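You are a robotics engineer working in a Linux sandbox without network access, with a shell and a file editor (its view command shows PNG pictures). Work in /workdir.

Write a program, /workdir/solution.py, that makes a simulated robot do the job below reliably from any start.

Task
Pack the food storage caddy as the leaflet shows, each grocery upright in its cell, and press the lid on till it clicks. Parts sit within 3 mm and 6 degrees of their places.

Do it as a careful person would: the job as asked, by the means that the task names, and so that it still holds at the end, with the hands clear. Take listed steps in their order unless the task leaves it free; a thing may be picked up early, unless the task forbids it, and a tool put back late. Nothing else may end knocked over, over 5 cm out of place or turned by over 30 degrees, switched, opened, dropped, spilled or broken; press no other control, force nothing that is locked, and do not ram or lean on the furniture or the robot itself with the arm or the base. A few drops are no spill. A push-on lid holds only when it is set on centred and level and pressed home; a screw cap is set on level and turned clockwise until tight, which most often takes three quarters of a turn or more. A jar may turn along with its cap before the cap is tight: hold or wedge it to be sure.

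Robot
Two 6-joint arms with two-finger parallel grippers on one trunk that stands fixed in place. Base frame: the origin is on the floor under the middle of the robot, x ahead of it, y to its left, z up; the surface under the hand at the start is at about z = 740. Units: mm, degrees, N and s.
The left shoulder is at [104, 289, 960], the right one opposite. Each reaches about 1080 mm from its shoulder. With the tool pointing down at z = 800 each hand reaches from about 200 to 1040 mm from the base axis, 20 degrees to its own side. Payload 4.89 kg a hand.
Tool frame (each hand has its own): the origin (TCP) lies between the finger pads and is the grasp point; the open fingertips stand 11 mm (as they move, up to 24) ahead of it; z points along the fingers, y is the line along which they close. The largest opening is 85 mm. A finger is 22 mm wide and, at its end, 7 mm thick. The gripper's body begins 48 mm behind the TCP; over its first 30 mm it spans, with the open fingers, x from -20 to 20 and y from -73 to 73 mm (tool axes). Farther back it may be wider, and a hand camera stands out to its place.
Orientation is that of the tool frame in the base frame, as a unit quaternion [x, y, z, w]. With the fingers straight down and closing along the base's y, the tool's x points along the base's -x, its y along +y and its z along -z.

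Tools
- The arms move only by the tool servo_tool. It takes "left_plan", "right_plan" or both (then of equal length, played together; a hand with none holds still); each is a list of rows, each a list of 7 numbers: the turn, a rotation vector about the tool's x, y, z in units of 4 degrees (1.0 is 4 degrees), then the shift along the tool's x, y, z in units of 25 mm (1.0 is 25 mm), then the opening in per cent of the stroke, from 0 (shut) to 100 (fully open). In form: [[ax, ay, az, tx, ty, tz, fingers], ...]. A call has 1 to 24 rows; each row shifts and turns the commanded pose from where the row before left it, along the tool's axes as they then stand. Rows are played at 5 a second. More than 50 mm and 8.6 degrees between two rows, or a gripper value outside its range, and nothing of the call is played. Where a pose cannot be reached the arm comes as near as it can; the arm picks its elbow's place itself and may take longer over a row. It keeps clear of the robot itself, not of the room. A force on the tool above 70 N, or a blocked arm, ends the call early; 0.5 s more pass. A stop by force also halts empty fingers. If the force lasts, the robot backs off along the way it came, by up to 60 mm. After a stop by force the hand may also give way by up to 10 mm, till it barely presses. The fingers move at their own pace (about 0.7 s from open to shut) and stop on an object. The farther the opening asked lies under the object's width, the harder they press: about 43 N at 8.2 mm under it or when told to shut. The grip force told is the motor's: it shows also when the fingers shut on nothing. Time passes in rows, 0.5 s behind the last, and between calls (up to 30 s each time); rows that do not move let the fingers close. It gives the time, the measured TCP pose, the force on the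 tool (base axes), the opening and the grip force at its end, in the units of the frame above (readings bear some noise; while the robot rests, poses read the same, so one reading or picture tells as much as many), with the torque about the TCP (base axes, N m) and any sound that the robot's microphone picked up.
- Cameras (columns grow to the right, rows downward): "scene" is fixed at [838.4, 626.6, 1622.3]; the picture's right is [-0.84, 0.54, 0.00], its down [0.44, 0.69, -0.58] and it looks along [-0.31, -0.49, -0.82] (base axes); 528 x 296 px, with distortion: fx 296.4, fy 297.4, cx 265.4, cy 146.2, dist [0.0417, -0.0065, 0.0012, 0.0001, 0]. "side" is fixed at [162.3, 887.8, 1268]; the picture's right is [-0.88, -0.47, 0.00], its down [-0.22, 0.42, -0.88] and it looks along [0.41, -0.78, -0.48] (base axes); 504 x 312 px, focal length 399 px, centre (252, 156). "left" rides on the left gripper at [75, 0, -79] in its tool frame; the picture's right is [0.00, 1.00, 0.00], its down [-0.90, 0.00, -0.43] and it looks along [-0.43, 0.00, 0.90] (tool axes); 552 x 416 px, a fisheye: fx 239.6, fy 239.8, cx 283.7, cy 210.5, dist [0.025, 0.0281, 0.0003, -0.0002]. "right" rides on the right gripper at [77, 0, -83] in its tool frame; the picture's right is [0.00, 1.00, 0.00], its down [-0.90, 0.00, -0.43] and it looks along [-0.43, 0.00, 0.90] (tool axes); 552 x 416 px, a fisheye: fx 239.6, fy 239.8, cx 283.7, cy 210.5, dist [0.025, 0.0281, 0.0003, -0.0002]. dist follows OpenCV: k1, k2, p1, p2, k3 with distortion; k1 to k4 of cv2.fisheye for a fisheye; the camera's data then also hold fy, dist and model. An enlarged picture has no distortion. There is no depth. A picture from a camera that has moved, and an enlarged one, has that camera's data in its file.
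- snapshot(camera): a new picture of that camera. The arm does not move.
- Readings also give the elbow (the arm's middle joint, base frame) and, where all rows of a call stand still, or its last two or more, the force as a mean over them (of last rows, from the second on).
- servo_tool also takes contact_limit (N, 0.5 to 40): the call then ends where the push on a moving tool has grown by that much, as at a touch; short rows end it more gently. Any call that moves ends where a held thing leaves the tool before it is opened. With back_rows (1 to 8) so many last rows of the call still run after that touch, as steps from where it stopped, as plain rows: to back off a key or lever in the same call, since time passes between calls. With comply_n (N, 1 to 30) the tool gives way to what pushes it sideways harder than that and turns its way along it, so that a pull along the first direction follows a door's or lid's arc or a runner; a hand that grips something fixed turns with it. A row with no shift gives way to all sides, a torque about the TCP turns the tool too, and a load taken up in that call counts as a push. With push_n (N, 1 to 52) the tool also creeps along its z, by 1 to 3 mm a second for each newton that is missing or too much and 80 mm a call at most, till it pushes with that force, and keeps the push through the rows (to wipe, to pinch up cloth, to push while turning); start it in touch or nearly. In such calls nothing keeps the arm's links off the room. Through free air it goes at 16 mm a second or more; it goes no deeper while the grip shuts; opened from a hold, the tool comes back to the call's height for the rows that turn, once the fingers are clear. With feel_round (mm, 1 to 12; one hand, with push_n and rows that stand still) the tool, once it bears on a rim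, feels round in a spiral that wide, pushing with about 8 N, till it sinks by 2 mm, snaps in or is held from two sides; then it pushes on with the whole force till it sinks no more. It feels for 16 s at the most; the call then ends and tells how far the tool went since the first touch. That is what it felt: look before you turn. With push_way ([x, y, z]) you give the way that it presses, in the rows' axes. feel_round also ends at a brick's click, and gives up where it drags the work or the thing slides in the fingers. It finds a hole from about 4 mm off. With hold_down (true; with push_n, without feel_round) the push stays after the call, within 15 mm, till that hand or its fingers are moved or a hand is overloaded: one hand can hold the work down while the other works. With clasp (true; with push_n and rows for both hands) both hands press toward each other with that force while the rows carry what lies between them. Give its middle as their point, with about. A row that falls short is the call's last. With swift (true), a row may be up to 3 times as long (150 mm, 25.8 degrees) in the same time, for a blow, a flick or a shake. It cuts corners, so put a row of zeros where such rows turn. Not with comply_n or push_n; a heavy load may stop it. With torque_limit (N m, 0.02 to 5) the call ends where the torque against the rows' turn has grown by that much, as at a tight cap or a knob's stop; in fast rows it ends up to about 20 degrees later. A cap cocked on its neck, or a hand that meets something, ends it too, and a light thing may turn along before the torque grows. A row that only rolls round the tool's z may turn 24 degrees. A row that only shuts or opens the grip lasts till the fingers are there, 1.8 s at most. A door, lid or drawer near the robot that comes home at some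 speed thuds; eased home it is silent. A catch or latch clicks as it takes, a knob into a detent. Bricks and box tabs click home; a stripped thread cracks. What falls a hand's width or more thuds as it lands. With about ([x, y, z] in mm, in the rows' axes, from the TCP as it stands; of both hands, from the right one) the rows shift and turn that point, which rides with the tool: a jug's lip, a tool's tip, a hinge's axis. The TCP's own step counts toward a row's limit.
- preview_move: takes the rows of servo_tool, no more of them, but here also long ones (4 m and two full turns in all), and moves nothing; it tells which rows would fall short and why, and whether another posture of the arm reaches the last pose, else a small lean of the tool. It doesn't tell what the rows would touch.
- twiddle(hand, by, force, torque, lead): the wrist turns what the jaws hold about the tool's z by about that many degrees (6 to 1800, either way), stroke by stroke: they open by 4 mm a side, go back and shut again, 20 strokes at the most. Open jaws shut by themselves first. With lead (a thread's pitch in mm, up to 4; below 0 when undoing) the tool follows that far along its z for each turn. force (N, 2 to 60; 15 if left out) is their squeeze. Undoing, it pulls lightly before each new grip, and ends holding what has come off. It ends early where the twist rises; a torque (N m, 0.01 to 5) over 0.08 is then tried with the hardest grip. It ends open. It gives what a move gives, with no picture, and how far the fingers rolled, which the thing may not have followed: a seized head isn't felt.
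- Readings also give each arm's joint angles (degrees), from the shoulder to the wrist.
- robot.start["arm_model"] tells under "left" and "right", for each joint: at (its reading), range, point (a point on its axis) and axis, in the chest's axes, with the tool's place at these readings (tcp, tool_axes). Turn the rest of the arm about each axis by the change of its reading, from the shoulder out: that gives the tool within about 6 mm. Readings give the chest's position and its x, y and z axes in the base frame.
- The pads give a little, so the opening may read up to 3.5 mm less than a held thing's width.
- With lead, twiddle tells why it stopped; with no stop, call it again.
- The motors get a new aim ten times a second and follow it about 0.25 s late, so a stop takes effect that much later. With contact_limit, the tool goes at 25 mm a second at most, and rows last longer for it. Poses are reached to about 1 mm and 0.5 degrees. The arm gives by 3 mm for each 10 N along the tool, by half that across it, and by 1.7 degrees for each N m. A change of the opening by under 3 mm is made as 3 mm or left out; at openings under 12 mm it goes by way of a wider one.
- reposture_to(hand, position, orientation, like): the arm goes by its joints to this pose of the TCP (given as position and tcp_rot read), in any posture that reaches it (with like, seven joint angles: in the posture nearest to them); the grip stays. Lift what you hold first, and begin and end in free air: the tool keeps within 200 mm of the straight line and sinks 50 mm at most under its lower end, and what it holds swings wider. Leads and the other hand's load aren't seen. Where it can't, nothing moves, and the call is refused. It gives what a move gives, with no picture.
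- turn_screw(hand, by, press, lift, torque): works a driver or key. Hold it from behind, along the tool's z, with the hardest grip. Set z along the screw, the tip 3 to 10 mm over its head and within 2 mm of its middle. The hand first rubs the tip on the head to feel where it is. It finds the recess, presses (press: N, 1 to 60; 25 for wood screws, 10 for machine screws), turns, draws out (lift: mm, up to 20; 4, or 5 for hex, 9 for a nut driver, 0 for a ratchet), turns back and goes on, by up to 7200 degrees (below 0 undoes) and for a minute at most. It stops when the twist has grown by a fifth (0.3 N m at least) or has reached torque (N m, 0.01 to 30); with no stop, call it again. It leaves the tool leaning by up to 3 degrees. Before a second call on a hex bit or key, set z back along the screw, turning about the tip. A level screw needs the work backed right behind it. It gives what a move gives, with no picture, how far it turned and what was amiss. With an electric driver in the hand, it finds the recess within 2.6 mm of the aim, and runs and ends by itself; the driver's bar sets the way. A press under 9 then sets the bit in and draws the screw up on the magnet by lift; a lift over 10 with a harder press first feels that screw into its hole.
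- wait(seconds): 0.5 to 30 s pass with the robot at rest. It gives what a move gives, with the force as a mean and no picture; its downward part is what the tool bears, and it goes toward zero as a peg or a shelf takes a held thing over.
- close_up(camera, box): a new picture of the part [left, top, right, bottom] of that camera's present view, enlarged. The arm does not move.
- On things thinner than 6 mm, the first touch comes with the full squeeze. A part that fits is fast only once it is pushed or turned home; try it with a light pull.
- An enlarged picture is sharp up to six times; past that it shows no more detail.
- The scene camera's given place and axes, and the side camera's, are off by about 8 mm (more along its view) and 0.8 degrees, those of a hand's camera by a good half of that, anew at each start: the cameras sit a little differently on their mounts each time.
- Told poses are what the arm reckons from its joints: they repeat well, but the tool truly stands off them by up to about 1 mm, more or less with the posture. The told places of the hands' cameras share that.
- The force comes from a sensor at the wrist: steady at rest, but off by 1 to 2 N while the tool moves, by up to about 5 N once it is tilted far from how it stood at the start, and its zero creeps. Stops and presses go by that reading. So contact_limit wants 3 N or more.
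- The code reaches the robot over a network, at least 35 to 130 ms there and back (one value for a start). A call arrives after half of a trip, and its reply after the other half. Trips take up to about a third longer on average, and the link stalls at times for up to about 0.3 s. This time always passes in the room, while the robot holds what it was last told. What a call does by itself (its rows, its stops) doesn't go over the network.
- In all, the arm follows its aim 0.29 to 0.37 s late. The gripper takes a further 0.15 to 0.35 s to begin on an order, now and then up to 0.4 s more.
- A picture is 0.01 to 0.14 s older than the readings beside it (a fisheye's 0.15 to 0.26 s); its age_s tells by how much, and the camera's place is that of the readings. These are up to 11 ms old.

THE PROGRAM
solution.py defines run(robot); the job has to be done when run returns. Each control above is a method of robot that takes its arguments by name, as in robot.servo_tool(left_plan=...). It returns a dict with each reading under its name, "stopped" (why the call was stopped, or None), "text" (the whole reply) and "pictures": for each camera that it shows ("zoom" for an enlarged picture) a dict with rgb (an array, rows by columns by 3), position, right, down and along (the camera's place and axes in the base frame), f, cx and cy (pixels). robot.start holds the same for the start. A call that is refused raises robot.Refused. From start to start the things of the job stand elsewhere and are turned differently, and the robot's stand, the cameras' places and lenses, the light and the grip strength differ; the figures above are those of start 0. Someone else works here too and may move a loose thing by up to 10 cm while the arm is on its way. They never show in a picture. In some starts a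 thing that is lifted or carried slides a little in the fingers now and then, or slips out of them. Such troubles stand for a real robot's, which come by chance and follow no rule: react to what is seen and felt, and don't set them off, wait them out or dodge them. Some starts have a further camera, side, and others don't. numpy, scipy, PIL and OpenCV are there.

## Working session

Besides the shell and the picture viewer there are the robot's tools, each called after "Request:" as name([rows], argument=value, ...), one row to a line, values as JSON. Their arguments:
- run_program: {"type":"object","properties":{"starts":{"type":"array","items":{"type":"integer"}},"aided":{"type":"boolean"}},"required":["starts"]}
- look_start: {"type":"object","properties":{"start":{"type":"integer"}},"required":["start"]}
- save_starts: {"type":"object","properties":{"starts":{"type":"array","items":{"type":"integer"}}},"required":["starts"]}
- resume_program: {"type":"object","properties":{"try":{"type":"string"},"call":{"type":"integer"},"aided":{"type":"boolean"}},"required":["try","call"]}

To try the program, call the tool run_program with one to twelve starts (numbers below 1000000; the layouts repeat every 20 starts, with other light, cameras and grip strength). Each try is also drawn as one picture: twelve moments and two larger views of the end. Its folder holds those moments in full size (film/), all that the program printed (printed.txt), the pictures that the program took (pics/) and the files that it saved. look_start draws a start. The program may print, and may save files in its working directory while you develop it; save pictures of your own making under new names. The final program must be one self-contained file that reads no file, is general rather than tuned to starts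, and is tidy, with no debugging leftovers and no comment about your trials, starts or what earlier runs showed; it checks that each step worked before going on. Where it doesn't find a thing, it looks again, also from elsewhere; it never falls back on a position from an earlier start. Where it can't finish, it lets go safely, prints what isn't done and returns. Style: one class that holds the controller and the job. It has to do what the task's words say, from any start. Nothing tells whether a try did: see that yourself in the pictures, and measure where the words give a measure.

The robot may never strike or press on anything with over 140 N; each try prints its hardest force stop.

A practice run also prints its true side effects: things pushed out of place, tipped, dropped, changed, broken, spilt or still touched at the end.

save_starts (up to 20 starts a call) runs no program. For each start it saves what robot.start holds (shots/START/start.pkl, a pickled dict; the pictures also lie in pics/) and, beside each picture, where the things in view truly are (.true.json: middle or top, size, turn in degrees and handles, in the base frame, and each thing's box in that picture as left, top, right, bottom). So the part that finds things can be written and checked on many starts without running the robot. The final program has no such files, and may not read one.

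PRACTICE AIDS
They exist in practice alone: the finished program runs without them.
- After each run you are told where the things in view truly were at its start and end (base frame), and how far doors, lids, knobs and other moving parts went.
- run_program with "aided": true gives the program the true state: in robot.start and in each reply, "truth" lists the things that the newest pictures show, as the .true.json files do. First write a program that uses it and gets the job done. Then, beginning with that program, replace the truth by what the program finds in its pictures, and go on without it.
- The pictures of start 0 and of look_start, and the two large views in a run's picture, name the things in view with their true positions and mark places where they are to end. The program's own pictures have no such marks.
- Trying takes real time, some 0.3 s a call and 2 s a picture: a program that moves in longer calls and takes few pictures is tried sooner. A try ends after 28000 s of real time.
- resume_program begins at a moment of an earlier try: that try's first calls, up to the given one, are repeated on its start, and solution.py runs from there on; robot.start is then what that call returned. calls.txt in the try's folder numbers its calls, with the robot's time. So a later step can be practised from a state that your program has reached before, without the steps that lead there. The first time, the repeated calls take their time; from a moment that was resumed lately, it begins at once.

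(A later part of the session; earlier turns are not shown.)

View /workdir/v/a.png

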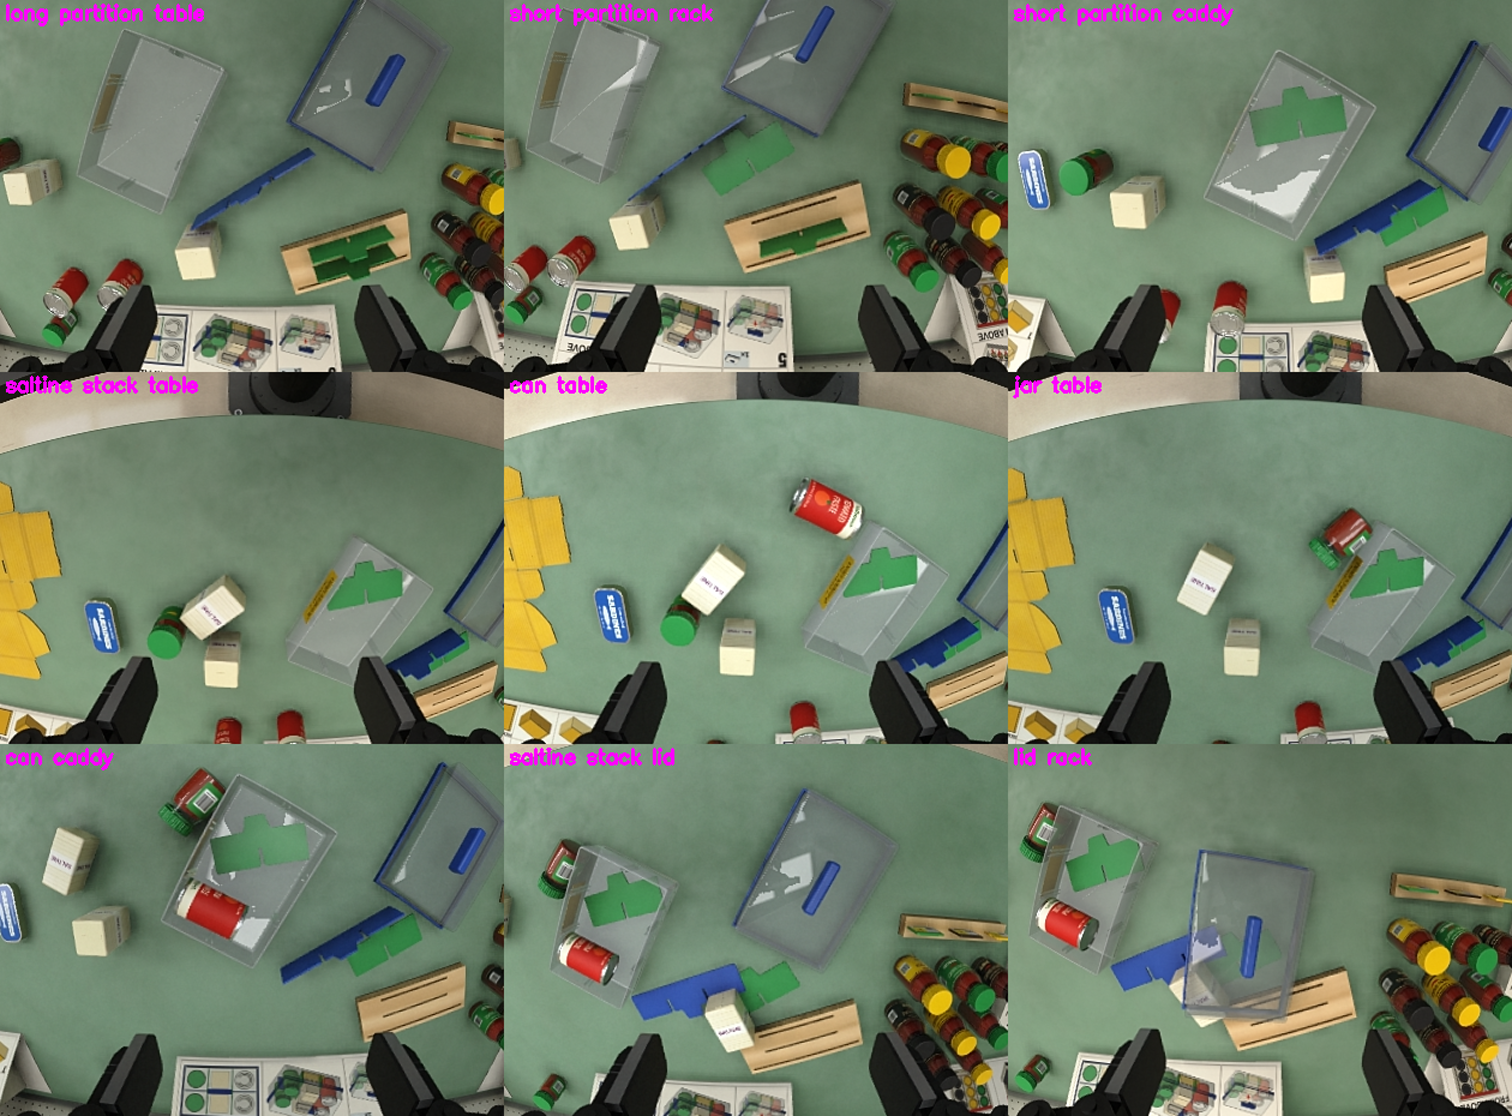

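```bash
cd /workdir; ls; ls dev runs; wc -l dev/main.py dev/tail.py; sed -n 1,330p dev/main.py
```

```text
__pycache__
dev
pics
runs
shots
solution.py
start0
v
dev:
a1.py
a2.py
a3.py
a4.py
a5.py
a6.py
a7.py
allfit.py
b1.py
b2.py
b3.py
b4.py
ba.py
base.py
drops.py
ev.sh
fin.py
main.py
main_v1.py
mk.sh
mont.py
refit.py
sh.py
summ.py
t1.py
t2.py
t3.py
t4.py
tail.py
tr.py
x_drop.py

runs:
002_start0
003_start0
003_start4
003_start6
004_start0
005_start0
006_start1
006_start10
006_start11
006_start14
006_start15
006_start17
006_start2
006_start3
006_start6
006_start7
007_start1
008_start0
009_start0
009_start1
009_start2
009_start3
009_start4
009_start6
010_start10
010_start11
010_start12
010_start13
010_start14
010_start15
010_start18
010_start3
010_start5
010_start7
010_start8
010_start9
011_start1
011_start2
011_start4
011_start8
  913 dev/main.py
   74 dev/tail.py
  987 total
"""Packs the food storage caddy as its leaflet shows and presses the lid on.

Units are mm, degrees and N. A pose is a 4 x 4 matrix in the base frame. A thing's own
frame lies in the middle of its foot, with x along its length and z up.
"""
from itertools import combinations, product
from types import SimpleNamespace

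import cv2
import numpy as np
from numpy.linalg import inv, norm
from scipy.optimize import least_squares
from scipy.spatial.transform import Rotation


def pose(position=(0, 0, 0), turn=(0, 0, 0)):
    matrix = np.eye(4)
    matrix[:3, :3] = Rotation.from_rotvec(turn, degrees=True).as_matrix()
    matrix[:3, 3] = position
    return matrix


def downward(position, yaw=0, lean=0):
    """A tool pose with the fingers down; a lean tips them away from the camera's side."""
    return pose(position, (0, 0, yaw)) @ pose(turn=(0, 180 - lean, 0))


def raised(matrix, by):
    return pose((0, 0, by)) @ matrix


def placed(matrix, points):
    return np.asarray(points, float) @ matrix[:3, :3].T + matrix[:3, 3]


def turn_of(matrix):
    return Rotation.from_matrix(matrix[:3, :3]).as_rotvec(degrees=True)


def yaw_of(matrix):
    return np.degrees(np.arctan2(-matrix[0, 1], matrix[1, 1]))


def wrapped(angle, period=360):
    return (angle + period / 2) % period - period / 2


def apart(first, second):
    return norm(first[:2, 3] - second[:2, 3])


def upright(matrix, yaw):
    return pose(matrix[:3, 3], (0, 0, yaw))


def levelled(matrix):
    return upright(matrix, yaw_of(matrix))


def outside(x, y, yaw, half_x, half_y):
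    """How far points lie outside a turned rectangle, or a disc if half_y is None."""
    if half_y is None:
        return np.hypot(x, y) - half_x
    turned = (x + 1j * y) * np.exp(-1j * np.radians(yaw))
    return np.maximum(abs(turned.real) - half_x, abs(turned.imag) - half_y)


def fingertip(gap):
    """How far the fingertips stand ahead of the TCP at this opening."""
    return np.interp(gap, (0, 25, 51, 70, STROKE), (23.8, 23.3, 20.7, 16.5, 10.8))


def box(xs, ys, zs):
    return np.array(list(product(xs, ys, zs)), float)


def rounded(half_x, half_y, radius, *heights):
    """Points round a rectangle with rounded corners, at each of the heights."""
    angles = np.radians(np.arange(0, 360, 7.5 if radius > 10 else 22.5) + 3.75)
    way = np.c_[np.cos(angles), np.sin(angles)]
    rim = way * radius + np.sign(way) * (half_x - radius, half_y - radius)
    return np.vstack([np.c_[rim, np.full(len(rim), z)] for z in heights])


def circles(radius, *heights):
    return rounded(radius, radius, radius, *heights)


def top_edges(*spans):
    """The upper faces of a partition: its tab and, on both sides, the spans of its body."""
    sides = [box(np.multiply(span, side), (-1.5, 1.5), [50]) for span in spans for side in (1, -1)]
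    return [box((-13, 13), (-1.5, 1.5), [70])] + sides


SIDE = {"left": 1, "right": -1}
TABLE = 740.0
CARRY = 125.0           # height of a carried thing's foot over the table
FLOOR = 4.0             # thickness of the caddy's floor
STROKE = 85.3
ATTEMPTS = 8

# An outline is found where its tint (weights of red, green and blue, each relative to the
# table's) falls by about its contrast from the inside to the outside.
GREEN = ((-1, 1, 0), 0.2)
BLUE = ((0, -1, 1), 0.2)
RED = ((1, -1, 0), 0.15)
CREAM = ((1, 0, 0), 0.3)
FROSTED = ((0.5, -0.7, 0.5), 0.06)
ANY = (None, 0.25)

# marks: how a thing is told from afar, as (colour, height, half length, half width or None
#   for a disc, weight of that patch, weight against the same colour round it).
# outlines: convex point sets with their tints, by which it is measured from near.
# period: the turn after which it is the same again; 0 for a round thing.
# depth: how far below its top the fingertips take it; gape: their opening on the way there.
KINDS = {
    "caddy": SimpleNamespace(
        period=180, height=60, base=0, body=rounded(102, 68.5, 4, 0, 60), footprint=(102, 68.5), carried=None,
        marks=[("other", 3, 100, 66, 0.5, 0.5), ("other", 58, 100, 66, 0.5, 0.5),
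               ("grey", 3, 100, 66, 0.3, 0), ("blue", 68, 30, 30, -2, 0)],
        outlines=[(rounded(102, 68.5, 4, 58.6), FROSTED), (rounded(102, 68.5, 4, 1, 58.6), FROSTED)]),
    "long partition": SimpleNamespace(
        period=180, height=70, base=5, body=box((-97.5, 97.5), (-1.5, 1.5), (0, 50)), footprint=(97.5, 1.5),
        width=3, depth=15, gape=20, free=14,
        marks=[("blue", 45, 95, 2, 1, 1), ("wood", 17, 95, 20, 0.5, 0)],
        outlines=[(face, BLUE) for face in top_edges((18, 29), (38, 97.5))], carried=None),
    "short partition": SimpleNamespace(
        period=180, height=70, base=5, body=box((-64, 64), (-1.5, 1.5), (0, 50)), footprint=(64, 1.5),
        width=3, depth=15, gape=20, free=14,
        marks=[("green", 45, 62, 2, 1, 1), ("wood", 17, 95, 20, 1, 0)],
        outlines=[(face, GREEN) for face in top_edges((18, 64))],
        carried=[(face, GREEN) for face in top_edges((18, 64)) + [box([end], (-1.5, 1.5), (0, 2)) for end in (-64, 64)] * 3]),
    "saltine stack": SimpleNamespace(
        period=90, height=86, base=0, body=rounded(24.5, 24.5, 3, 0, 86), footprint=(24.3, 24.3),
        width=48.5, depth=24, gape=70, free=58,
        marks=[("cream", 86, 22, 22, 0.6, 0), ("cream", 40, 22, 22, 0.4, 0),
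               ("other", 86, 22, 22, 0, 0.7), ("red", 35, 26, None, -2, 0)],
        outlines=[(np.r_[rounded(24.3, 24.3, 3, 83), rounded(22, 22, 2, 86)], CREAM)],
        carried=[(np.r_[rounded(24.3, 24.3, 3, 3, 83), rounded(22, 22, 2, 86)], ANY)]),
    "can": SimpleNamespace(
        period=0, height=86, base=0, body=circles(26, 0, 86), footprint=(26.2, None),
        width=52, depth=24, gape=72, free=62,
        marks=[("grey", 86, 23, None, 0.7, 0.7), ("red", 35, 26, None, 2, 0)],
        outlines=[(circles(26.4, 86), ANY), (circles(25.9, 68), GREEN), (circles(25.9, 5.2, 68), RED)],
        carried=[(circles(25.9, 68), GREEN), (circles(25.9, 5.2, 68), RED)]),
    "jar": SimpleNamespace(
        period=0, height=80, base=0, body=circles(26, 0, 80), footprint=(26, None),
        width=49, depth=18, gape=70, free=59,
        marks=[("green", 80, 22, None, 1, 1)],
        outlines=[(circles(24.4, 79), GREEN)],
        carried=[(np.r_[circles(24.5, 79), circles(25.6, 64)], GREEN)]),
    "lid": SimpleNamespace(
        period=180, height=74, base=0, body=rounded(106, 72.5, 4, 0, 52), footprint=(106, 72.5),
        width=13, depth=18, gape=40, free=35,
        marks=[("blue", 68, 31, 5, 0.7, 0.7), ("grey", 45, 95, 62, 0.4, 0)],
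        outlines=[(np.r_[rounded(34.5, 6.8, 3, 51.2, 70.5), rounded(32.5, 4.8, 2, 73.5)], BLUE)], carried=None),
}

# The leaflet, in the caddy's frame (its label is on the -y wall): each part's foot, and the
# yaw of the hand that sets it there clear of the partitions' tabs.
LEAFLET = [
    ("long partition", (0, 0, FLOOR), 0),
    ("short partition", (-33.5, 0, FLOOR), 90),
    ("short partition", (33.5, 0, FLOOR), 90),
    ("saltine stack", (0, -33.5, FLOOR), 90),
    ("saltine stack", (0, 33.5, FLOOR), 90),
    ("can", (-67, -33.5, FLOOR), 45),
    ("can", (-67, 33.5, FLOOR), -45),
    ("jar", (67, -33.5, FLOOR), -45),
    ("jar", (67, 33.5, FLOOR), 45),
    ("lid", (0, 0, 51), 0),
]

# How far a fit may take a thing from its guess: along and about its own x, y and z.
STEADY = np.array([2.5, 2.5, 1.5, 0.1, 0.1, 1])
STANDING = np.array([10, 10, 1.5, 0.1, 0.1, 6])
LEANING = np.array([15, 8, 1.5, 4, 0.5, 4])
SEATED = np.array([6, 6, 4, 1, 1, 4])
HELD = np.array([3, 1, 14, 0.3, 0.4, 1])
ASKEW = np.array([8, 1, 14, 1, 15, 2])

# Distance, yaw and lean of the views that are taken round a spot.
ROUND = [(420, 0, 0), (330, -70, 0), (290, -35, -15), (330, 0, -25), (290, 35, -15), (330, 70, 0), (330, 0, 20)]


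class CaddyPacker:
    def __init__(self, robot):
        self.robot = robot
        self.reading = robot.start
        self.aim = {hand: self.tool(hand) for hand in SIDE}
        self.opening = dict.fromkeys(SIDE, STROKE)
        self.hand = None
        self.held = None
        self.things = []
        self.caddy = None
        self.lens, self.bracket, self.mount, self.table_colour = {}, {}, {}, {}
        for hand in SIDE:
            picture = robot.start["pictures"][hand]
            self.lens[hand] = self.view_of(picture, hand)
            told = self.lens[hand].told
            self.bracket[hand] = inv(self.tool(hand)) @ told
            self.mount[hand] = pose(placed(inv(told), picture["position"]))

    # ---------------------------------------------------------------- moving

    def tool(self, hand):
        turn = Rotation.from_quat(self.reading[hand + "_tcp_rot"]).as_rotvec(degrees=True)
        return pose(self.reading[hand + "_position"], turn)

    def spare_reach(self, hand, tool):
        """How much farther the arm could stretch at this tool pose."""
        model = self.robot.start["arm_model"][hand]
        shoulder = np.add(self.reading["chest position"], model["point"][0])
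        wrist = tool[:3, 3] - 242 * tool[:3, 2] - shoulder
        link = np.cross(tool[:3, 2], np.cross((0, 0, 1), wrist))
        return 817 - norm(wrist - 100 * link / norm(link))

    def move(self, goal, opening=None, step=45, rest=0, **options):
        """Takes the working hand straight to a pose; tells why it stopped short, if it did."""
        hand, start = self.hand, self.aim[self.hand]
        if opening is not None:
            self.opening[hand] = opening
        fingers = float(np.clip(100 * self.opening[hand] / STROKE, 0, 100))
        shift, turn = goal[:3, 3] - start[:3, 3], turn_of(inv(start) @ goal)
        count = max(1, int(np.ceil(max(norm(shift) / step, norm(turn) / 8))))
        rows = []
        for i in range(count):
            axes = (start @ pose(turn=turn * i / count))[:3, :3]
            rows.append([*(turn / count / 4).tolist(), *(shift @ axes / count / 25).tolist(), fingers])
        rows += [[0, 0, 0, 0, 0, 0, fingers]] * rest
        for i in range(0, len(rows), 24):
            self.reading = self.robot.servo_tool(**{hand + "_plan": rows[i:i + 24]}, **options)
            stopped = self.reading["stopped"]
            if not stopped and "out of reach" in self.reading["text"]:
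                stopped = "out of reach"
            if stopped:
                break
        error = inv(goal) @ self.tool(hand)
        astray = stopped or norm(error[:3, 3]) > 2.5 or norm(turn_of(error)) > 0.8
        self.aim[hand] = self.tool(hand) if astray else goal
        if self.held and self.reading[hand + "_gripper_width"] < self.held.span - 1.5:
            thing = self.let_go()
            thing.pose = pose((*thing.pose[:2, 3], TABLE + thing.kind.base), (0, 0, yaw_of(thing.pose)))
            raise RuntimeError(f"the {thing.name} slipped out of the fingers")
        return stopped

    def go(self, goal, **options):
        """A move through free air, which has to get there."""
        for _ in range(2):
            stopped = self.move(goal, **options)
            if stopped:
                raise RuntimeError(f"the {self.hand} hand was stopped: {stopped}")
            if self.aim[self.hand] is goal:
                break

    def settle(self, goal):
        """Goes to a pose and takes out the servo's remaining error."""
        self.go(goal, rest=1)
        for _ in range(3):
            error = inv(self.tool(self.hand)) @ goal
            if norm(error[:2, 3]) < 0.35 and norm(turn_of(error)) < 0.2:
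                break
            self.go(self.aim[self.hand] @ pose(0.7 * error[:3, 3], 0.7 * turn_of(error)), rest=1)

    def level(self):
        """The height from which on the hand and its load pass over all things."""
        return TABLE + CARRY + (self.held.grip[2, 3] if self.held else 45)

    def rise(self):
        start = self.aim[self.hand]
        if start[2, 3] < self.level() - 5:
            self.move(raised(start, self.level() - start[2, 3]), step=25)

    def travel(self, goal, **options):
        """Goes to a pose over the tops of all things, and the wrist by way of its middle."""
        far = apart(self.aim[self.hand], goal) > 15 or abs(yaw_of(inv(self.aim[self.hand]) @ goal)) > 15
        if far:
            self.rise()
        start, over = self.aim[self.hand], raised(goal, max(0, self.level() - goal[2, 3]))
        if abs(yaw_of(start) - yaw_of(goal)) > 150:
            self.go(downward((start[:3, 3] + over[:3, 3]) / 2, (yaw_of(start) + yaw_of(goal)) / 2))
        if far and goal[2, 3] < self.level() - 5:
            self.go(over)
        self.go(goal, **options)

    def park(self):
        self.travel(downward((450, 560 * SIDE[self.hand], 1100)), opening=STROKE)

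    def use(self, hand):
        """Makes this the working hand; the other one waits at its own side."""
        if hand != self.hand:
            if self.hand:
                self.park()
            self.hand = hand

    # ---------------------------------------------------------------- cameras

    def view_of(self, picture, hand):
        told = np.eye(4)
        axes = np.transpose([picture["right"], picture["down"], picture["along"]])
        told[:3, :3] = Rotation.from_matrix(axes).as_matrix()
        told[:3, 3] = self.reading[hand + "_position"]
        return SimpleNamespace(
            hand=hand, told=told, rgb=picture["rgb"], gap=self.reading[hand + "_gripper_width"],
            held=self.held, focal=np.array([picture["f"], picture.get("fy", picture["f"])]),
            centre=np.array([picture["cx"], picture["cy"]]) - 0.5,
            bend=picture["dist"][:4] if picture.get("model") == "fisheye" else None)

    def eye(self, view):
        return view.told @ self.mount[view.hand]

    @staticmethod
    def bent(lens, angle):
        return angle * np.polyval([*lens.bend[::-1], 1], angle ** 2)

    def pixels(self, lens, points):
        """Where points, given in a camera's own frame, lie in its picture."""
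        if lens.bend is None:
            scale = 1 / np.maximum(points[..., 2], 1e-3)
        else:
            aside = np.hypot(points[..., 0], points[..., 1]) + 1e-9
            scale = self.bent(lens, np.arctan2(aside, points[..., 2])) / aside
        return points[..., :2] * scale[..., None] * lens.focal + lens.centre

    def rays(self, lens, pixels):
        """The directions, in a fisheye camera's own frame, that its pixels look along."""
        flat = (np.asarray(pixels, float) - lens.centre) / lens.focal
        aside = norm(flat, axis=-1, keepdims=True) + 1e-9
        angles = np.linspace(0, 1.6, 2000)
        angle = np.interp(aside, self.bent(lens, angles), angles)
```

```bash
cd /workdir; sed -n 330,720p dev/main.py
```

```text
        angle = np.interp(aside, self.bent(lens, angles), angles)
        return np.concatenate([flat / aside * np.sin(angle), np.cos(angle)], -1)

    def project(self, view, points):
        return self.pixels(view, placed(inv(self.eye(view)), points))

    @staticmethod
    def sample(image, pixels):
        return cv2.remap(image, np.array(pixels, np.float32, ndmin=3), None, cv2.INTER_LINEAR)

    def snapshot(self):
        return self.view_of(self.robot.snapshot(camera=self.hand)["pictures"][self.hand], self.hand)

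    def close_up(self, points):
        """An enlarged picture that takes in these points."""
        hand, lens = self.hand, self.lens[self.hand]
        seen = placed(inv(self.tool(hand) @ self.bracket[hand] @ self.mount[hand]), points)
        flat = np.clip(seen[:, :2] / np.maximum(seen[:, 2:], 1), (-1.3, -0.9), (1.3, 0.75))
        middle, half = (flat.max(0) + flat.min(0)) / 2, np.ptp(flat, axis=0).max() / 2 + 0.08
        wanted = np.r_[middle - half, middle + half]

        def miss(edges):
            corners = self.rays(lens, list(product(edges[::2], edges[1::2])))
            corners = corners[:, :2] / corners[:, 2:]
            return np.r_[corners.min(0), corners.max(0)] - wanted

        edges = least_squares(miss, self.pixels(lens, np.c_[wanted.reshape(2, 2), (1, 1)]).ravel()).x
        edges = np.clip(np.round(edges), 0, lens.rgb.shape[1::-1] * 2).astype(int).tolist()
        return self.view_of(self.robot.close_up(camera=hand, box=edges)["pictures"]["zoom"], hand)

    def unhidden(self, view, blocks=()):
        """The pixels that are not covered by the gripper or by these convex point sets."""
        mask = np.ones(view.rgb.shape[:2], np.uint8)
        if view.bend is not None:
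            mask = cv2.circle(mask * 0, view.centre.astype(int).tolist(), 275, 1, -1)
        half = view.gap / 2
        finger = box((-12.5, 12.5), (half - 1, half + 13), (-22, fingertip(view.gap) + 1.5))
        links = np.r_[box((-18, 18), (half + 1, half + 22), [-15]), box((-20, 20), (12, half + 32), [-42])]
        parts = [finger, links, finger * (1, -1, 1), links * (1, -1, 1), box((-300, 20), (-150, 150), [-42])]
        tool = view.told @ inv(self.bracket[view.hand])
        for points in [placed(tool, part) for part in parts] + list(blocks):
            hull = cv2.convexHull(np.clip(self.project(view, points), -2e4, 2e4).astype(np.int32))
            cv2.fillConvexPoly(mask, hull, 0)
        if view.bend is not None:
            mask[int(self.project(view, placed(tool, (20, 0, -42)))[1]):] = 0
        return mask.astype(np.float32)

    def aim_camera(self, target, distance, yaw, lean):
        """The tool pose at which the camera has a point in the clear part of its picture."""
        eye = downward((0, 0, 0), yaw, lean) @ self.bracket[self.hand] @ self.mount[self.hand]
        return downward(target - placed(eye, np.multiply((0, -0.17, 0.98), distance)), yaw, lean)

    def stand_at(self, tool):
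        """Rests at this pose or the nearest one that the arm reaches, clear of the leaflet's stand."""
        if tool[0, 3] > 740:
            tool = raised(tool, max(0, self.level() + 110 - tool[2, 3]))
        inward = np.array([60, 420 * SIDE[self.hand], 0]) - tool[:3, 3] * (1, 1, 0)
        while self.spare_reach(self.hand, tool) < 15:
            tool = pose(10 * inward / norm(inward)) @ tool
        self.rise()
        self.travel(tool, opening=None if self.held else STROKE, rest=2)

    def pictures_from(self, tools):
        views = []
        for tool in tools:
            self.stand_at(tool)
            views.append(self.snapshot())
        return views

    def look_round(self, spot):
        """Pictures of a spot on the table from many sides."""
        return self.pictures_from([self.aim_camera((*spot, TABLE), distance + 70 * bool(self.held), yaw, lean)
                                   for distance, yaw, lean in ROUND])

    def survey(self, hand):
        """Pictures of this hand's half of the table."""
        self.use(hand)
        side = SIDE[hand]
        corners = [(470, 0, 0), (760, 40, 60), (810, 200, 0), (790, 340, -70), (480, 350, -30)]
        return (self.look_round((645, 190 * side))
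                + self.pictures_from([downward((x, y * side, 1060), yaw * side, -5) for x, y, yaw in corners]))

    def calibrate(self, views):
        """Finds how a hand's camera truly sits: rays to the same speck have to meet."""
        hand = views[0].hand
        sift = cv2.SIFT_create(2000, contrastThreshold=0.015, enable_precise_upscale=True)
        specks = []
        for view in views:
            points, codes = sift.detectAndCompute(cv2.cvtColor(view.rgb, cv2.COLOR_RGB2GRAY), None)
            small = np.array([point.size < 12 for point in points])
            specks.append((self.rays(view, [point.pt for point in points])[small],
                           np.sqrt(codes / codes.sum(1, keepdims=True))[small]))
        pairs = [((specks[i][0][best.queryIdx], specks[j][0][best.trainIdx]), (i, j))
                 for i, j in combinations(range(len(views)), 2)
                 for best, second in cv2.BFMatcher().knnMatch(specks[i][1], specks[j][1], k=2)
                 if best.distance < 0.75 * second.distance]
        rays, which = map(np.array, zip(*pairs))
        told = np.array([view.told for view in views])

        def meeting(change):
            eyes = (told @ self.mount[hand] @ pose(change[:3], change[3:]))[which]
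            first, second = np.einsum("nkij,nkj->kni", eyes[..., :3, :3], rays)
            base = eyes[:, 1, :3, 3] - eyes[:, 0, :3, 3]
            normal, across = np.cross(first, second), np.cross(base, second)
            miss = 400 * (base * normal).sum(1) / np.hypot(norm(np.cross(base, first), axis=1), norm(across, axis=1))
            distance = (across * normal).sum(1) / ((normal ** 2).sum(1) + 1e-12)
            return miss, distance, eyes[:, 0, 2, 3] + first[:, 2] * distance

        change = np.zeros(6)
        miss, distance, height = meeting(change)
        sound = (abs(miss) < 20) & (abs(distance - 425) < 275) & (abs(height - TABLE - 110) < 150)
        rays, which = rays[sound], which[sound]
        for scale in (4, 1, 0.4):
            change = least_squares(lambda trial: meeting(trial)[0], change, loss="cauchy", f_scale=scale).x
        if (abs(meeting(change)[0]) < 1.5).sum() < 100:
            raise RuntimeError(f"the {hand} camera could not be calibrated")
        self.mount[hand] = self.mount[hand] @ pose(change[:3], change[3:])

    # ---------------------------------------------------------------- finding things from afar

    def colours(self, view):
        """Sorts the pixels of a whole picture by their colour against the table's."""
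        if not hasattr(view, "colours"):
            tool = view.told @ inv(self.bracket[view.hand])
            load = [placed(tool @ inv(view.held.grip), view.held.kind.body)] if view.held else []
            view.clear = self.unhidden(view, load)
            logs = np.log(cv2.GaussianBlur(view.rgb.astype(np.float32), (0, 0), 0.6) + 6)
            spots = self.project(view, box(range(300, 900, 10), range(-450, 400, 10), [TABLE]))
            table = self.sample(logs, spots)[0][self.sample(view.clear, spots)[0] > 0.99]
            split = np.array([[1, 0, 0], [-1, -1, 1], [0, 1, 0]])
            usual = np.median(table, 0)
            for _ in range(4):
                off = norm((table - usual) @ split * (1, 1, 0.3), axis=1)
                usual = np.median(table[off <= np.percentile(off, 45)], 0)
            view.table = np.exp(usual) - 6
            red, blue, light = np.moveaxis((logs - usual) @ split, -1, 0)
            view.colours = {
                "green": (red < -0.27) & (blue < -0.15),
                "blue": (blue > 0.35) & (red < 0.3),
                "red": (red > 0.75) & (blue > -0.6),
                "yellow": (red > 0.15) & (red < 0.7) & (blue < 0),
                "wood": (red > 0.22) & (red < 0.7) & (blue < -0.03) & (blue > -0.5),
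                "grey": (red > 0.05) & (red < 0.3) & (blue > 0.06) & (blue < 0.3) & (light > -0.6),
                "cream": ((red > 0.11) & (red < 0.32) & (blue > -0.14) & (blue < 0.2) & (light > -0.4)
                          & ((red - blue > 0.09) | (light > 0.2))),
                "other": np.hypot(red, blue) > 0.085}
        return view.colours

    def share(self, views, colour, points):
        """For each point, the share of the pictures in which it has this colour."""
        found = seen = 0
        for view in views:
            mask = self.colours(view)[colour].astype(np.float32)
            pixels = self.project(view, points)
            weight = self.sample(view.clear, pixels) * 400 ** 2 / ((points - self.eye(view)[:3, 3]) ** 2).sum(-1)
            found, seen = found + weight * self.sample(mask, pixels), seen + weight
        return (found / np.maximum(seen, 0.5)).astype(np.float32)

    def candidates(self, name, views, middle=(630, -20), half=(370, 520)):
        """Poses in an area at which the pictures seem to show such a thing, best first."""
        kind, cell = KINDS[name], 3.0
        xs, ys = np.meshgrid(*[np.arange(m - h, m + h, cell) for m, h in zip(middle, half)], indexing="ij")
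        layers = [self.share(views, colour, np.dstack([xs, ys, np.full(xs.shape, TABLE + height)])) ** 2
                  for colour, height, *_ in kind.marks]

        best, best_yaw = np.full(xs.shape, -1.0), np.zeros(xs.shape)
        for yaw in range(0, max(kind.period, 1), 3):
            score = 0
            for layer, (_, _, half_x, half_y, weight, against) in zip(layers, kind.marks):
                size = int((np.hypot(half_x, half_y or 0) + 24) / cell)
                gap = outside(*np.mgrid[-size:size + 1, -size:size + 1] * cell, yaw, half_x, half_y)
                patch, border = np.clip(0.5 - gap / cell, 0, 1), (gap > 6) & (gap < 16)
                score = score + cv2.filter2D(layer, -1, weight * patch / patch.sum() - against * border / border.sum())
            best_yaw[score > best] = yaw
            best = np.maximum(best, score)
        found = []
        while best.max() > 0.2 and len(found) < 6:
            at = np.unravel_index(best.argmax(), best.shape)
            found.append(pose((xs[at], ys[at], TABLE + kind.base), (0, 0, best_yaw[at])))
            best[outside(xs - xs[at], ys - ys[at], best_yaw[at], *kind.footprint) < 22] = -1
        return found

    # ---------------------------------------------------------------- measuring things from near

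    def edge_points(self, view, outlines, at, solids):
        """Visible points along outlines: pixel, outward normal, and how each moves with the pose."""
        nudges = [at @ pose(*np.split(nudge, 2)) for nudge in np.eye(6) * 0.1]
        for corners, tint in outlines:
            flat = self.project(view, placed(at, corners))
            order = cv2.convexHull(flat.astype(np.float32), returnPoints=False)[:, 0]
            ring = np.r_[order, order[0]]
            along = np.r_[0, np.cumsum(norm(np.diff(corners[ring], axis=0), axis=1))]
            marks = np.arange(0.5, along[-1], 1.0)
            points = np.transpose([np.interp(marks, along, axis) for axis in corners[ring].T])
            normals = np.diff(flat[ring], axis=0)[np.searchsorted(along, marks) - 1, ::-1] * (1, -1)
            normals /= norm(normals, axis=1, keepdims=True) + 1e-9
            spots = placed(at, points)
            pixels = self.project(view, spots)
            slopes = np.stack([self.project(view, placed(nudged, points)) - pixels for nudged in nudges], -1) * 10
            keep = self.sample(view.clear, pixels)[0] > 0.99
            sight = spots[:, None] + (self.eye(view)[:3, 3] - spots[:, None]) * np.arange(0.02, 0.7, 0.02)[:, None]
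            for where, kind, margin in solids:
                x, y, z = np.moveaxis(placed(inv(where), sight), -1, 0)
                depth = np.maximum(outside(x, y, 0, *kind.footprint), np.maximum(-z, z - kind.body[:, 2].max()))
                keep &= depth.min(1) > margin
            if keep.any():
                yield tint, pixels[keep], normals[keep], slopes[keep]

    def fit(self, view, kind, guess, spread, outlines, solids=()):
        """Lays a thing's outlines on the edges in a picture: its pose, and how much of them is there."""
        view.clear = self.unhidden(view)
        scale = view.focal[0] / placed(inv(self.eye(view)) @ guess, (0, 0, kind.height))[2]
        relative = (view.rgb / self.table_colour[view.hand]).astype(np.float32)

        def edge_strength(blur):
            down, right = np.gradient(cv2.GaussianBlur(relative, (0, 0), blur) * (-2.5 * blur), axis=(0, 1))

            def strength(tint, pixels, normals):
                fall = self.sample(right, pixels) * normals[..., :1] + self.sample(down, pixels) * normals[..., 1:]
                return (fall @ tint[0] if tint[0] else norm(fall, axis=-1)) / tint[1]
            return strength

        def edges(at):
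            return self.edge_points(view, outlines, at, [(at, kind, -1.2), *solids])

        trials = np.random.default_rng(0).uniform(-1, 1, (5000, 6)) * spread
        trials[:2000] *= np.linspace(0, 1, 2000)[:, None]
        scores, strength = np.zeros(len(trials)), edge_strength(0.9 * scale)
        for tint, pixels, normals, slopes in edges(guess):
            moved = pixels[::2] + np.einsum("nij,tj->tni", slopes[::2], trials, optimize=True)
            scores += np.clip(strength(tint, moved, normals[::2]), 0, 1).sum(1)
        change = trials[scores.argmax()]

        support, strength = 0.0, edge_strength(max(1.2, 0.25 * scale))
        for window in (2.0, 1.4, 1.0, 0.7, 0.5, 0.5):
            offsets = np.linspace(-2.5, 2.5, 51) * window
            rows, misses, strengths = [], [], []
            for tint, pixels, normals, slopes in edges(guess @ pose(change[:3], change[3:])):
                fall = strength(tint, pixels[:, None] + normals[:, None] * offsets[:, None] * scale, normals[:, None])
                peaks = np.zeros_like(fall)
                peaks[:, 1:-1] = fall[:, 1:-1] * (fall[:, 1:-1] >= np.maximum(fall[:, :-2], fall[:, 2:]))
                best = (np.clip(peaks, 0, 1.5) * np.exp(-0.5 * (offsets / window) ** 2)).argmax(1)
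                rows.append(np.einsum("ni,nij->nj", normals, slopes) / scale)
                misses.append(offsets[best])
                strengths.append(np.clip(peaks[np.arange(len(best)), best], 0, 1))
            if sum(map(len, rows)) < 30:
                return guess, 0.0
            rows, misses, strengths = map(np.concatenate, (rows, misses, strengths))
            weights = strengths ** 2 / (1 + (misses / window) ** 2) ** 2
            prior = (1.5 / spread) ** 2
            change = change + np.linalg.solve(rows.T * weights @ rows + np.diag(prior),
                                              rows.T @ (weights * misses) - prior * change)
            support = np.mean((strengths > 0.4) & (abs(misses) < 0.7))
        return guess @ pose(change[:3], change[3:]), support

    def measure(self, thing, *spreads):
        """Takes a thing's pose from a close picture; tells whether it is there.

        A later, wider spread is believed only if it fits clearly better than the one before.
        """
        view = self.close_up(placed(thing.pose, self.surroundings(thing.kind)))
        solids = [(self.pose_in_hand(view) if other is self.held else other.pose, other.kind, -1.2 if other.packed else 2)
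                  for other in self.things[1:] if other is not thing and other.name != "lid"
                  and not (thing is self.caddy and other.thin and other is not self.held)]
        outlines = thing.kind.outlines
        if thing is self.caddy and self.held and self.held.name == "lid":
            outlines = outlines + [(placed(inv(thing.pose) @ other.pose, corners), tint) for other in self.things
                                   if other.name in ("jar", "saltine stack") for corners, tint in other.kind.outlines]
        best, needed = None, 0.55
        for spread in spreads:
            found, support = self.fit(view, thing.kind, levelled(thing.pose), spread, outlines, solids)
            if support > needed:
                best, needed = found, support + 0.15
            if needed > 1:
                break
        if best is not None:
            self.update(thing, best)
        return best is not None

    def update(self, thing, at):
        if thing is self.caddy:
            for other in self.things[1:]:
                if other is not self.held and self.in_caddy(other):
                    other.pose = at @ inv(thing.pose) @ other.pose
        thing.pose = at

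    def in_caddy(self, thing):
        x, y, _ = placed(inv(self.caddy.pose), thing.pose[:3, 3])
        return outside(x, y, 0, *self.caddy.kind.footprint) < 0

    @staticmethod
    def surroundings(kind):
        points = np.vstack([corners for corners, _ in kind.outlines + (kind.carried or [])])
        return points + np.sign(points) * (6, 6, 0)

    def pose_in_hand(self, view):
        return view.told @ inv(self.bracket[view.hand]) @ inv(self.held.grip)

    def measure_held(self):
        """Sees how the carried thing now sits in the fingers; tells whether it could."""
        thing = self.held
        view = self.close_up(placed(self.tool(self.hand) @ inv(thing.grip), self.surroundings(thing.kind)))
        guess = self.pose_in_hand(view)
        for spread in (HELD, ASKEW):
            found, support = self.fit(view, thing.kind, guess, spread, thing.kind.carried or thing.kind.outlines)
            if support > 0.65:
                thing.grip = inv(found) @ guess @ thing.grip
                return True
        return False

    # ---------------------------------------------------------------- keeping track

    def with_label_in_front(self, at, views):
        """The caddy's pose, turned about if its label is on the other wall."""
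        label = box(range(-30, 31, 5), [-68], (26, 30, 34))
        return max((at, at @ pose(turn=(0, 0, 180))),
                   key=lambda way: self.share(views, "yellow", placed(way, label)).mean())

    def take_stock(self):
        """Calibrates both cameras and finds the caddy and all that goes into it."""
        self.use("right")
        self.views = []
        for hand in SIDE:
            views = self.survey(hand)
            self.calibrate(views)
            for view in views:
                self.colours(view)
            self.table_colour[hand] = np.median([view.table for view in views], 0)
            self.views += views
        names = ["caddy"] + [name for name, _, _ in LEAFLET]
        for name in dict.fromkeys(names):
            found = self.candidates(name, self.views)[:names.count(name)]
            found += [pose((630, 0, TABLE))] * (names.count(name) - len(found))
            self.things += [SimpleNamespace(name=name, kind=KINDS[name], pose=at, thin="partition" in name,
                                            packed=False) for at in found]
        self.caddy = self.things[0]
        if not self.recognise(self.caddy, self.views):
            self.search(self.caddy)

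    def search(self, thing):
        """Looks for a thing round the place where it was, and then all over the table."""
        print(f"Looking for the {thing.name}.")
        last = thing.pose
        if self.recognise(thing, self.look_round(last[:2, 3]), last[:2, 3], (220, 220)):
            return
        if not self.held:
            self.views = self.survey("left") + self.survey("right")
            if self.recognise(thing, self.views):
                return
        self.update(thing, last)
        raise RuntimeError(f"the {thing.name} cannot be found")

    def recognise(self, thing, views, *area):
        """Takes a close look at each place where the pictures seem to show this thing."""
        twins = [other for other in self.things if other.name == thing.name and other is not thing]
        for guess in self.candidates(thing.name, views, *area)[:4]:
            if all(apart(guess, twin.pose) > 20 for twin in twins):
                self.update(thing, self.with_label_in_front(guess, views) if thing is self.caddy else guess)
                if self.spare_reach(self.hand, downward(guess[:3, 3])) < 0 and not self.held:
                    self.use("left" if guess[1, 3] > 0 else "right")
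                self.stand_at(downward((*guess[:2, 3], self.level() + 20)))
                if self.measure(thing, LEANING if thing.thin else STANDING):
                    return True
        return False

    def confirm(self, thing, *spreads):
        """Measures a thing where it should be; if it is gone, finds it and ends the step."""
        if not self.measure(thing, *spreads):
            self.search(thing)
            raise RuntimeError(f"the {thing.name} was not where it had been")

    # ---------------------------------------------------------------- planning

    @staticmethod
    def grip_of(kind, lean):
        """The tool's pose in the frame of a thing that it holds."""
        return downward((0, 0, kind.height - kind.depth), 0, lean) @ pose((0, 0, -fingertip(kind.width)))

    def strain(self, hand, at, grip):
        """How awkward it is for a hand to hold a thing at this pose and to lift it there."""
        tool = raised(at, TABLE + CARRY - at[2, 3]) @ grip
        spare, yaw = self.spare_reach(hand, tool), yaw_of(tool)
        bearing = np.degrees(np.arctan2(tool[1, 3] - 420 * SIDE[hand], tool[0, 3] - 60))
        if spare < 8 or abs(yaw) > 110 or abs(yaw - bearing) > 150:
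            return np.inf
        return (yaw / 100) ** 2 + max(0, 40 - spare) / 16

    def crowding(self, thing, at):
        """How near the open fingers would come to the things round this one."""
        reach = thing.kind.gape / 2 + 12
        x, y, _ = placed(at, box((-11, 0, 11), (-reach, reach), [0])).T
```

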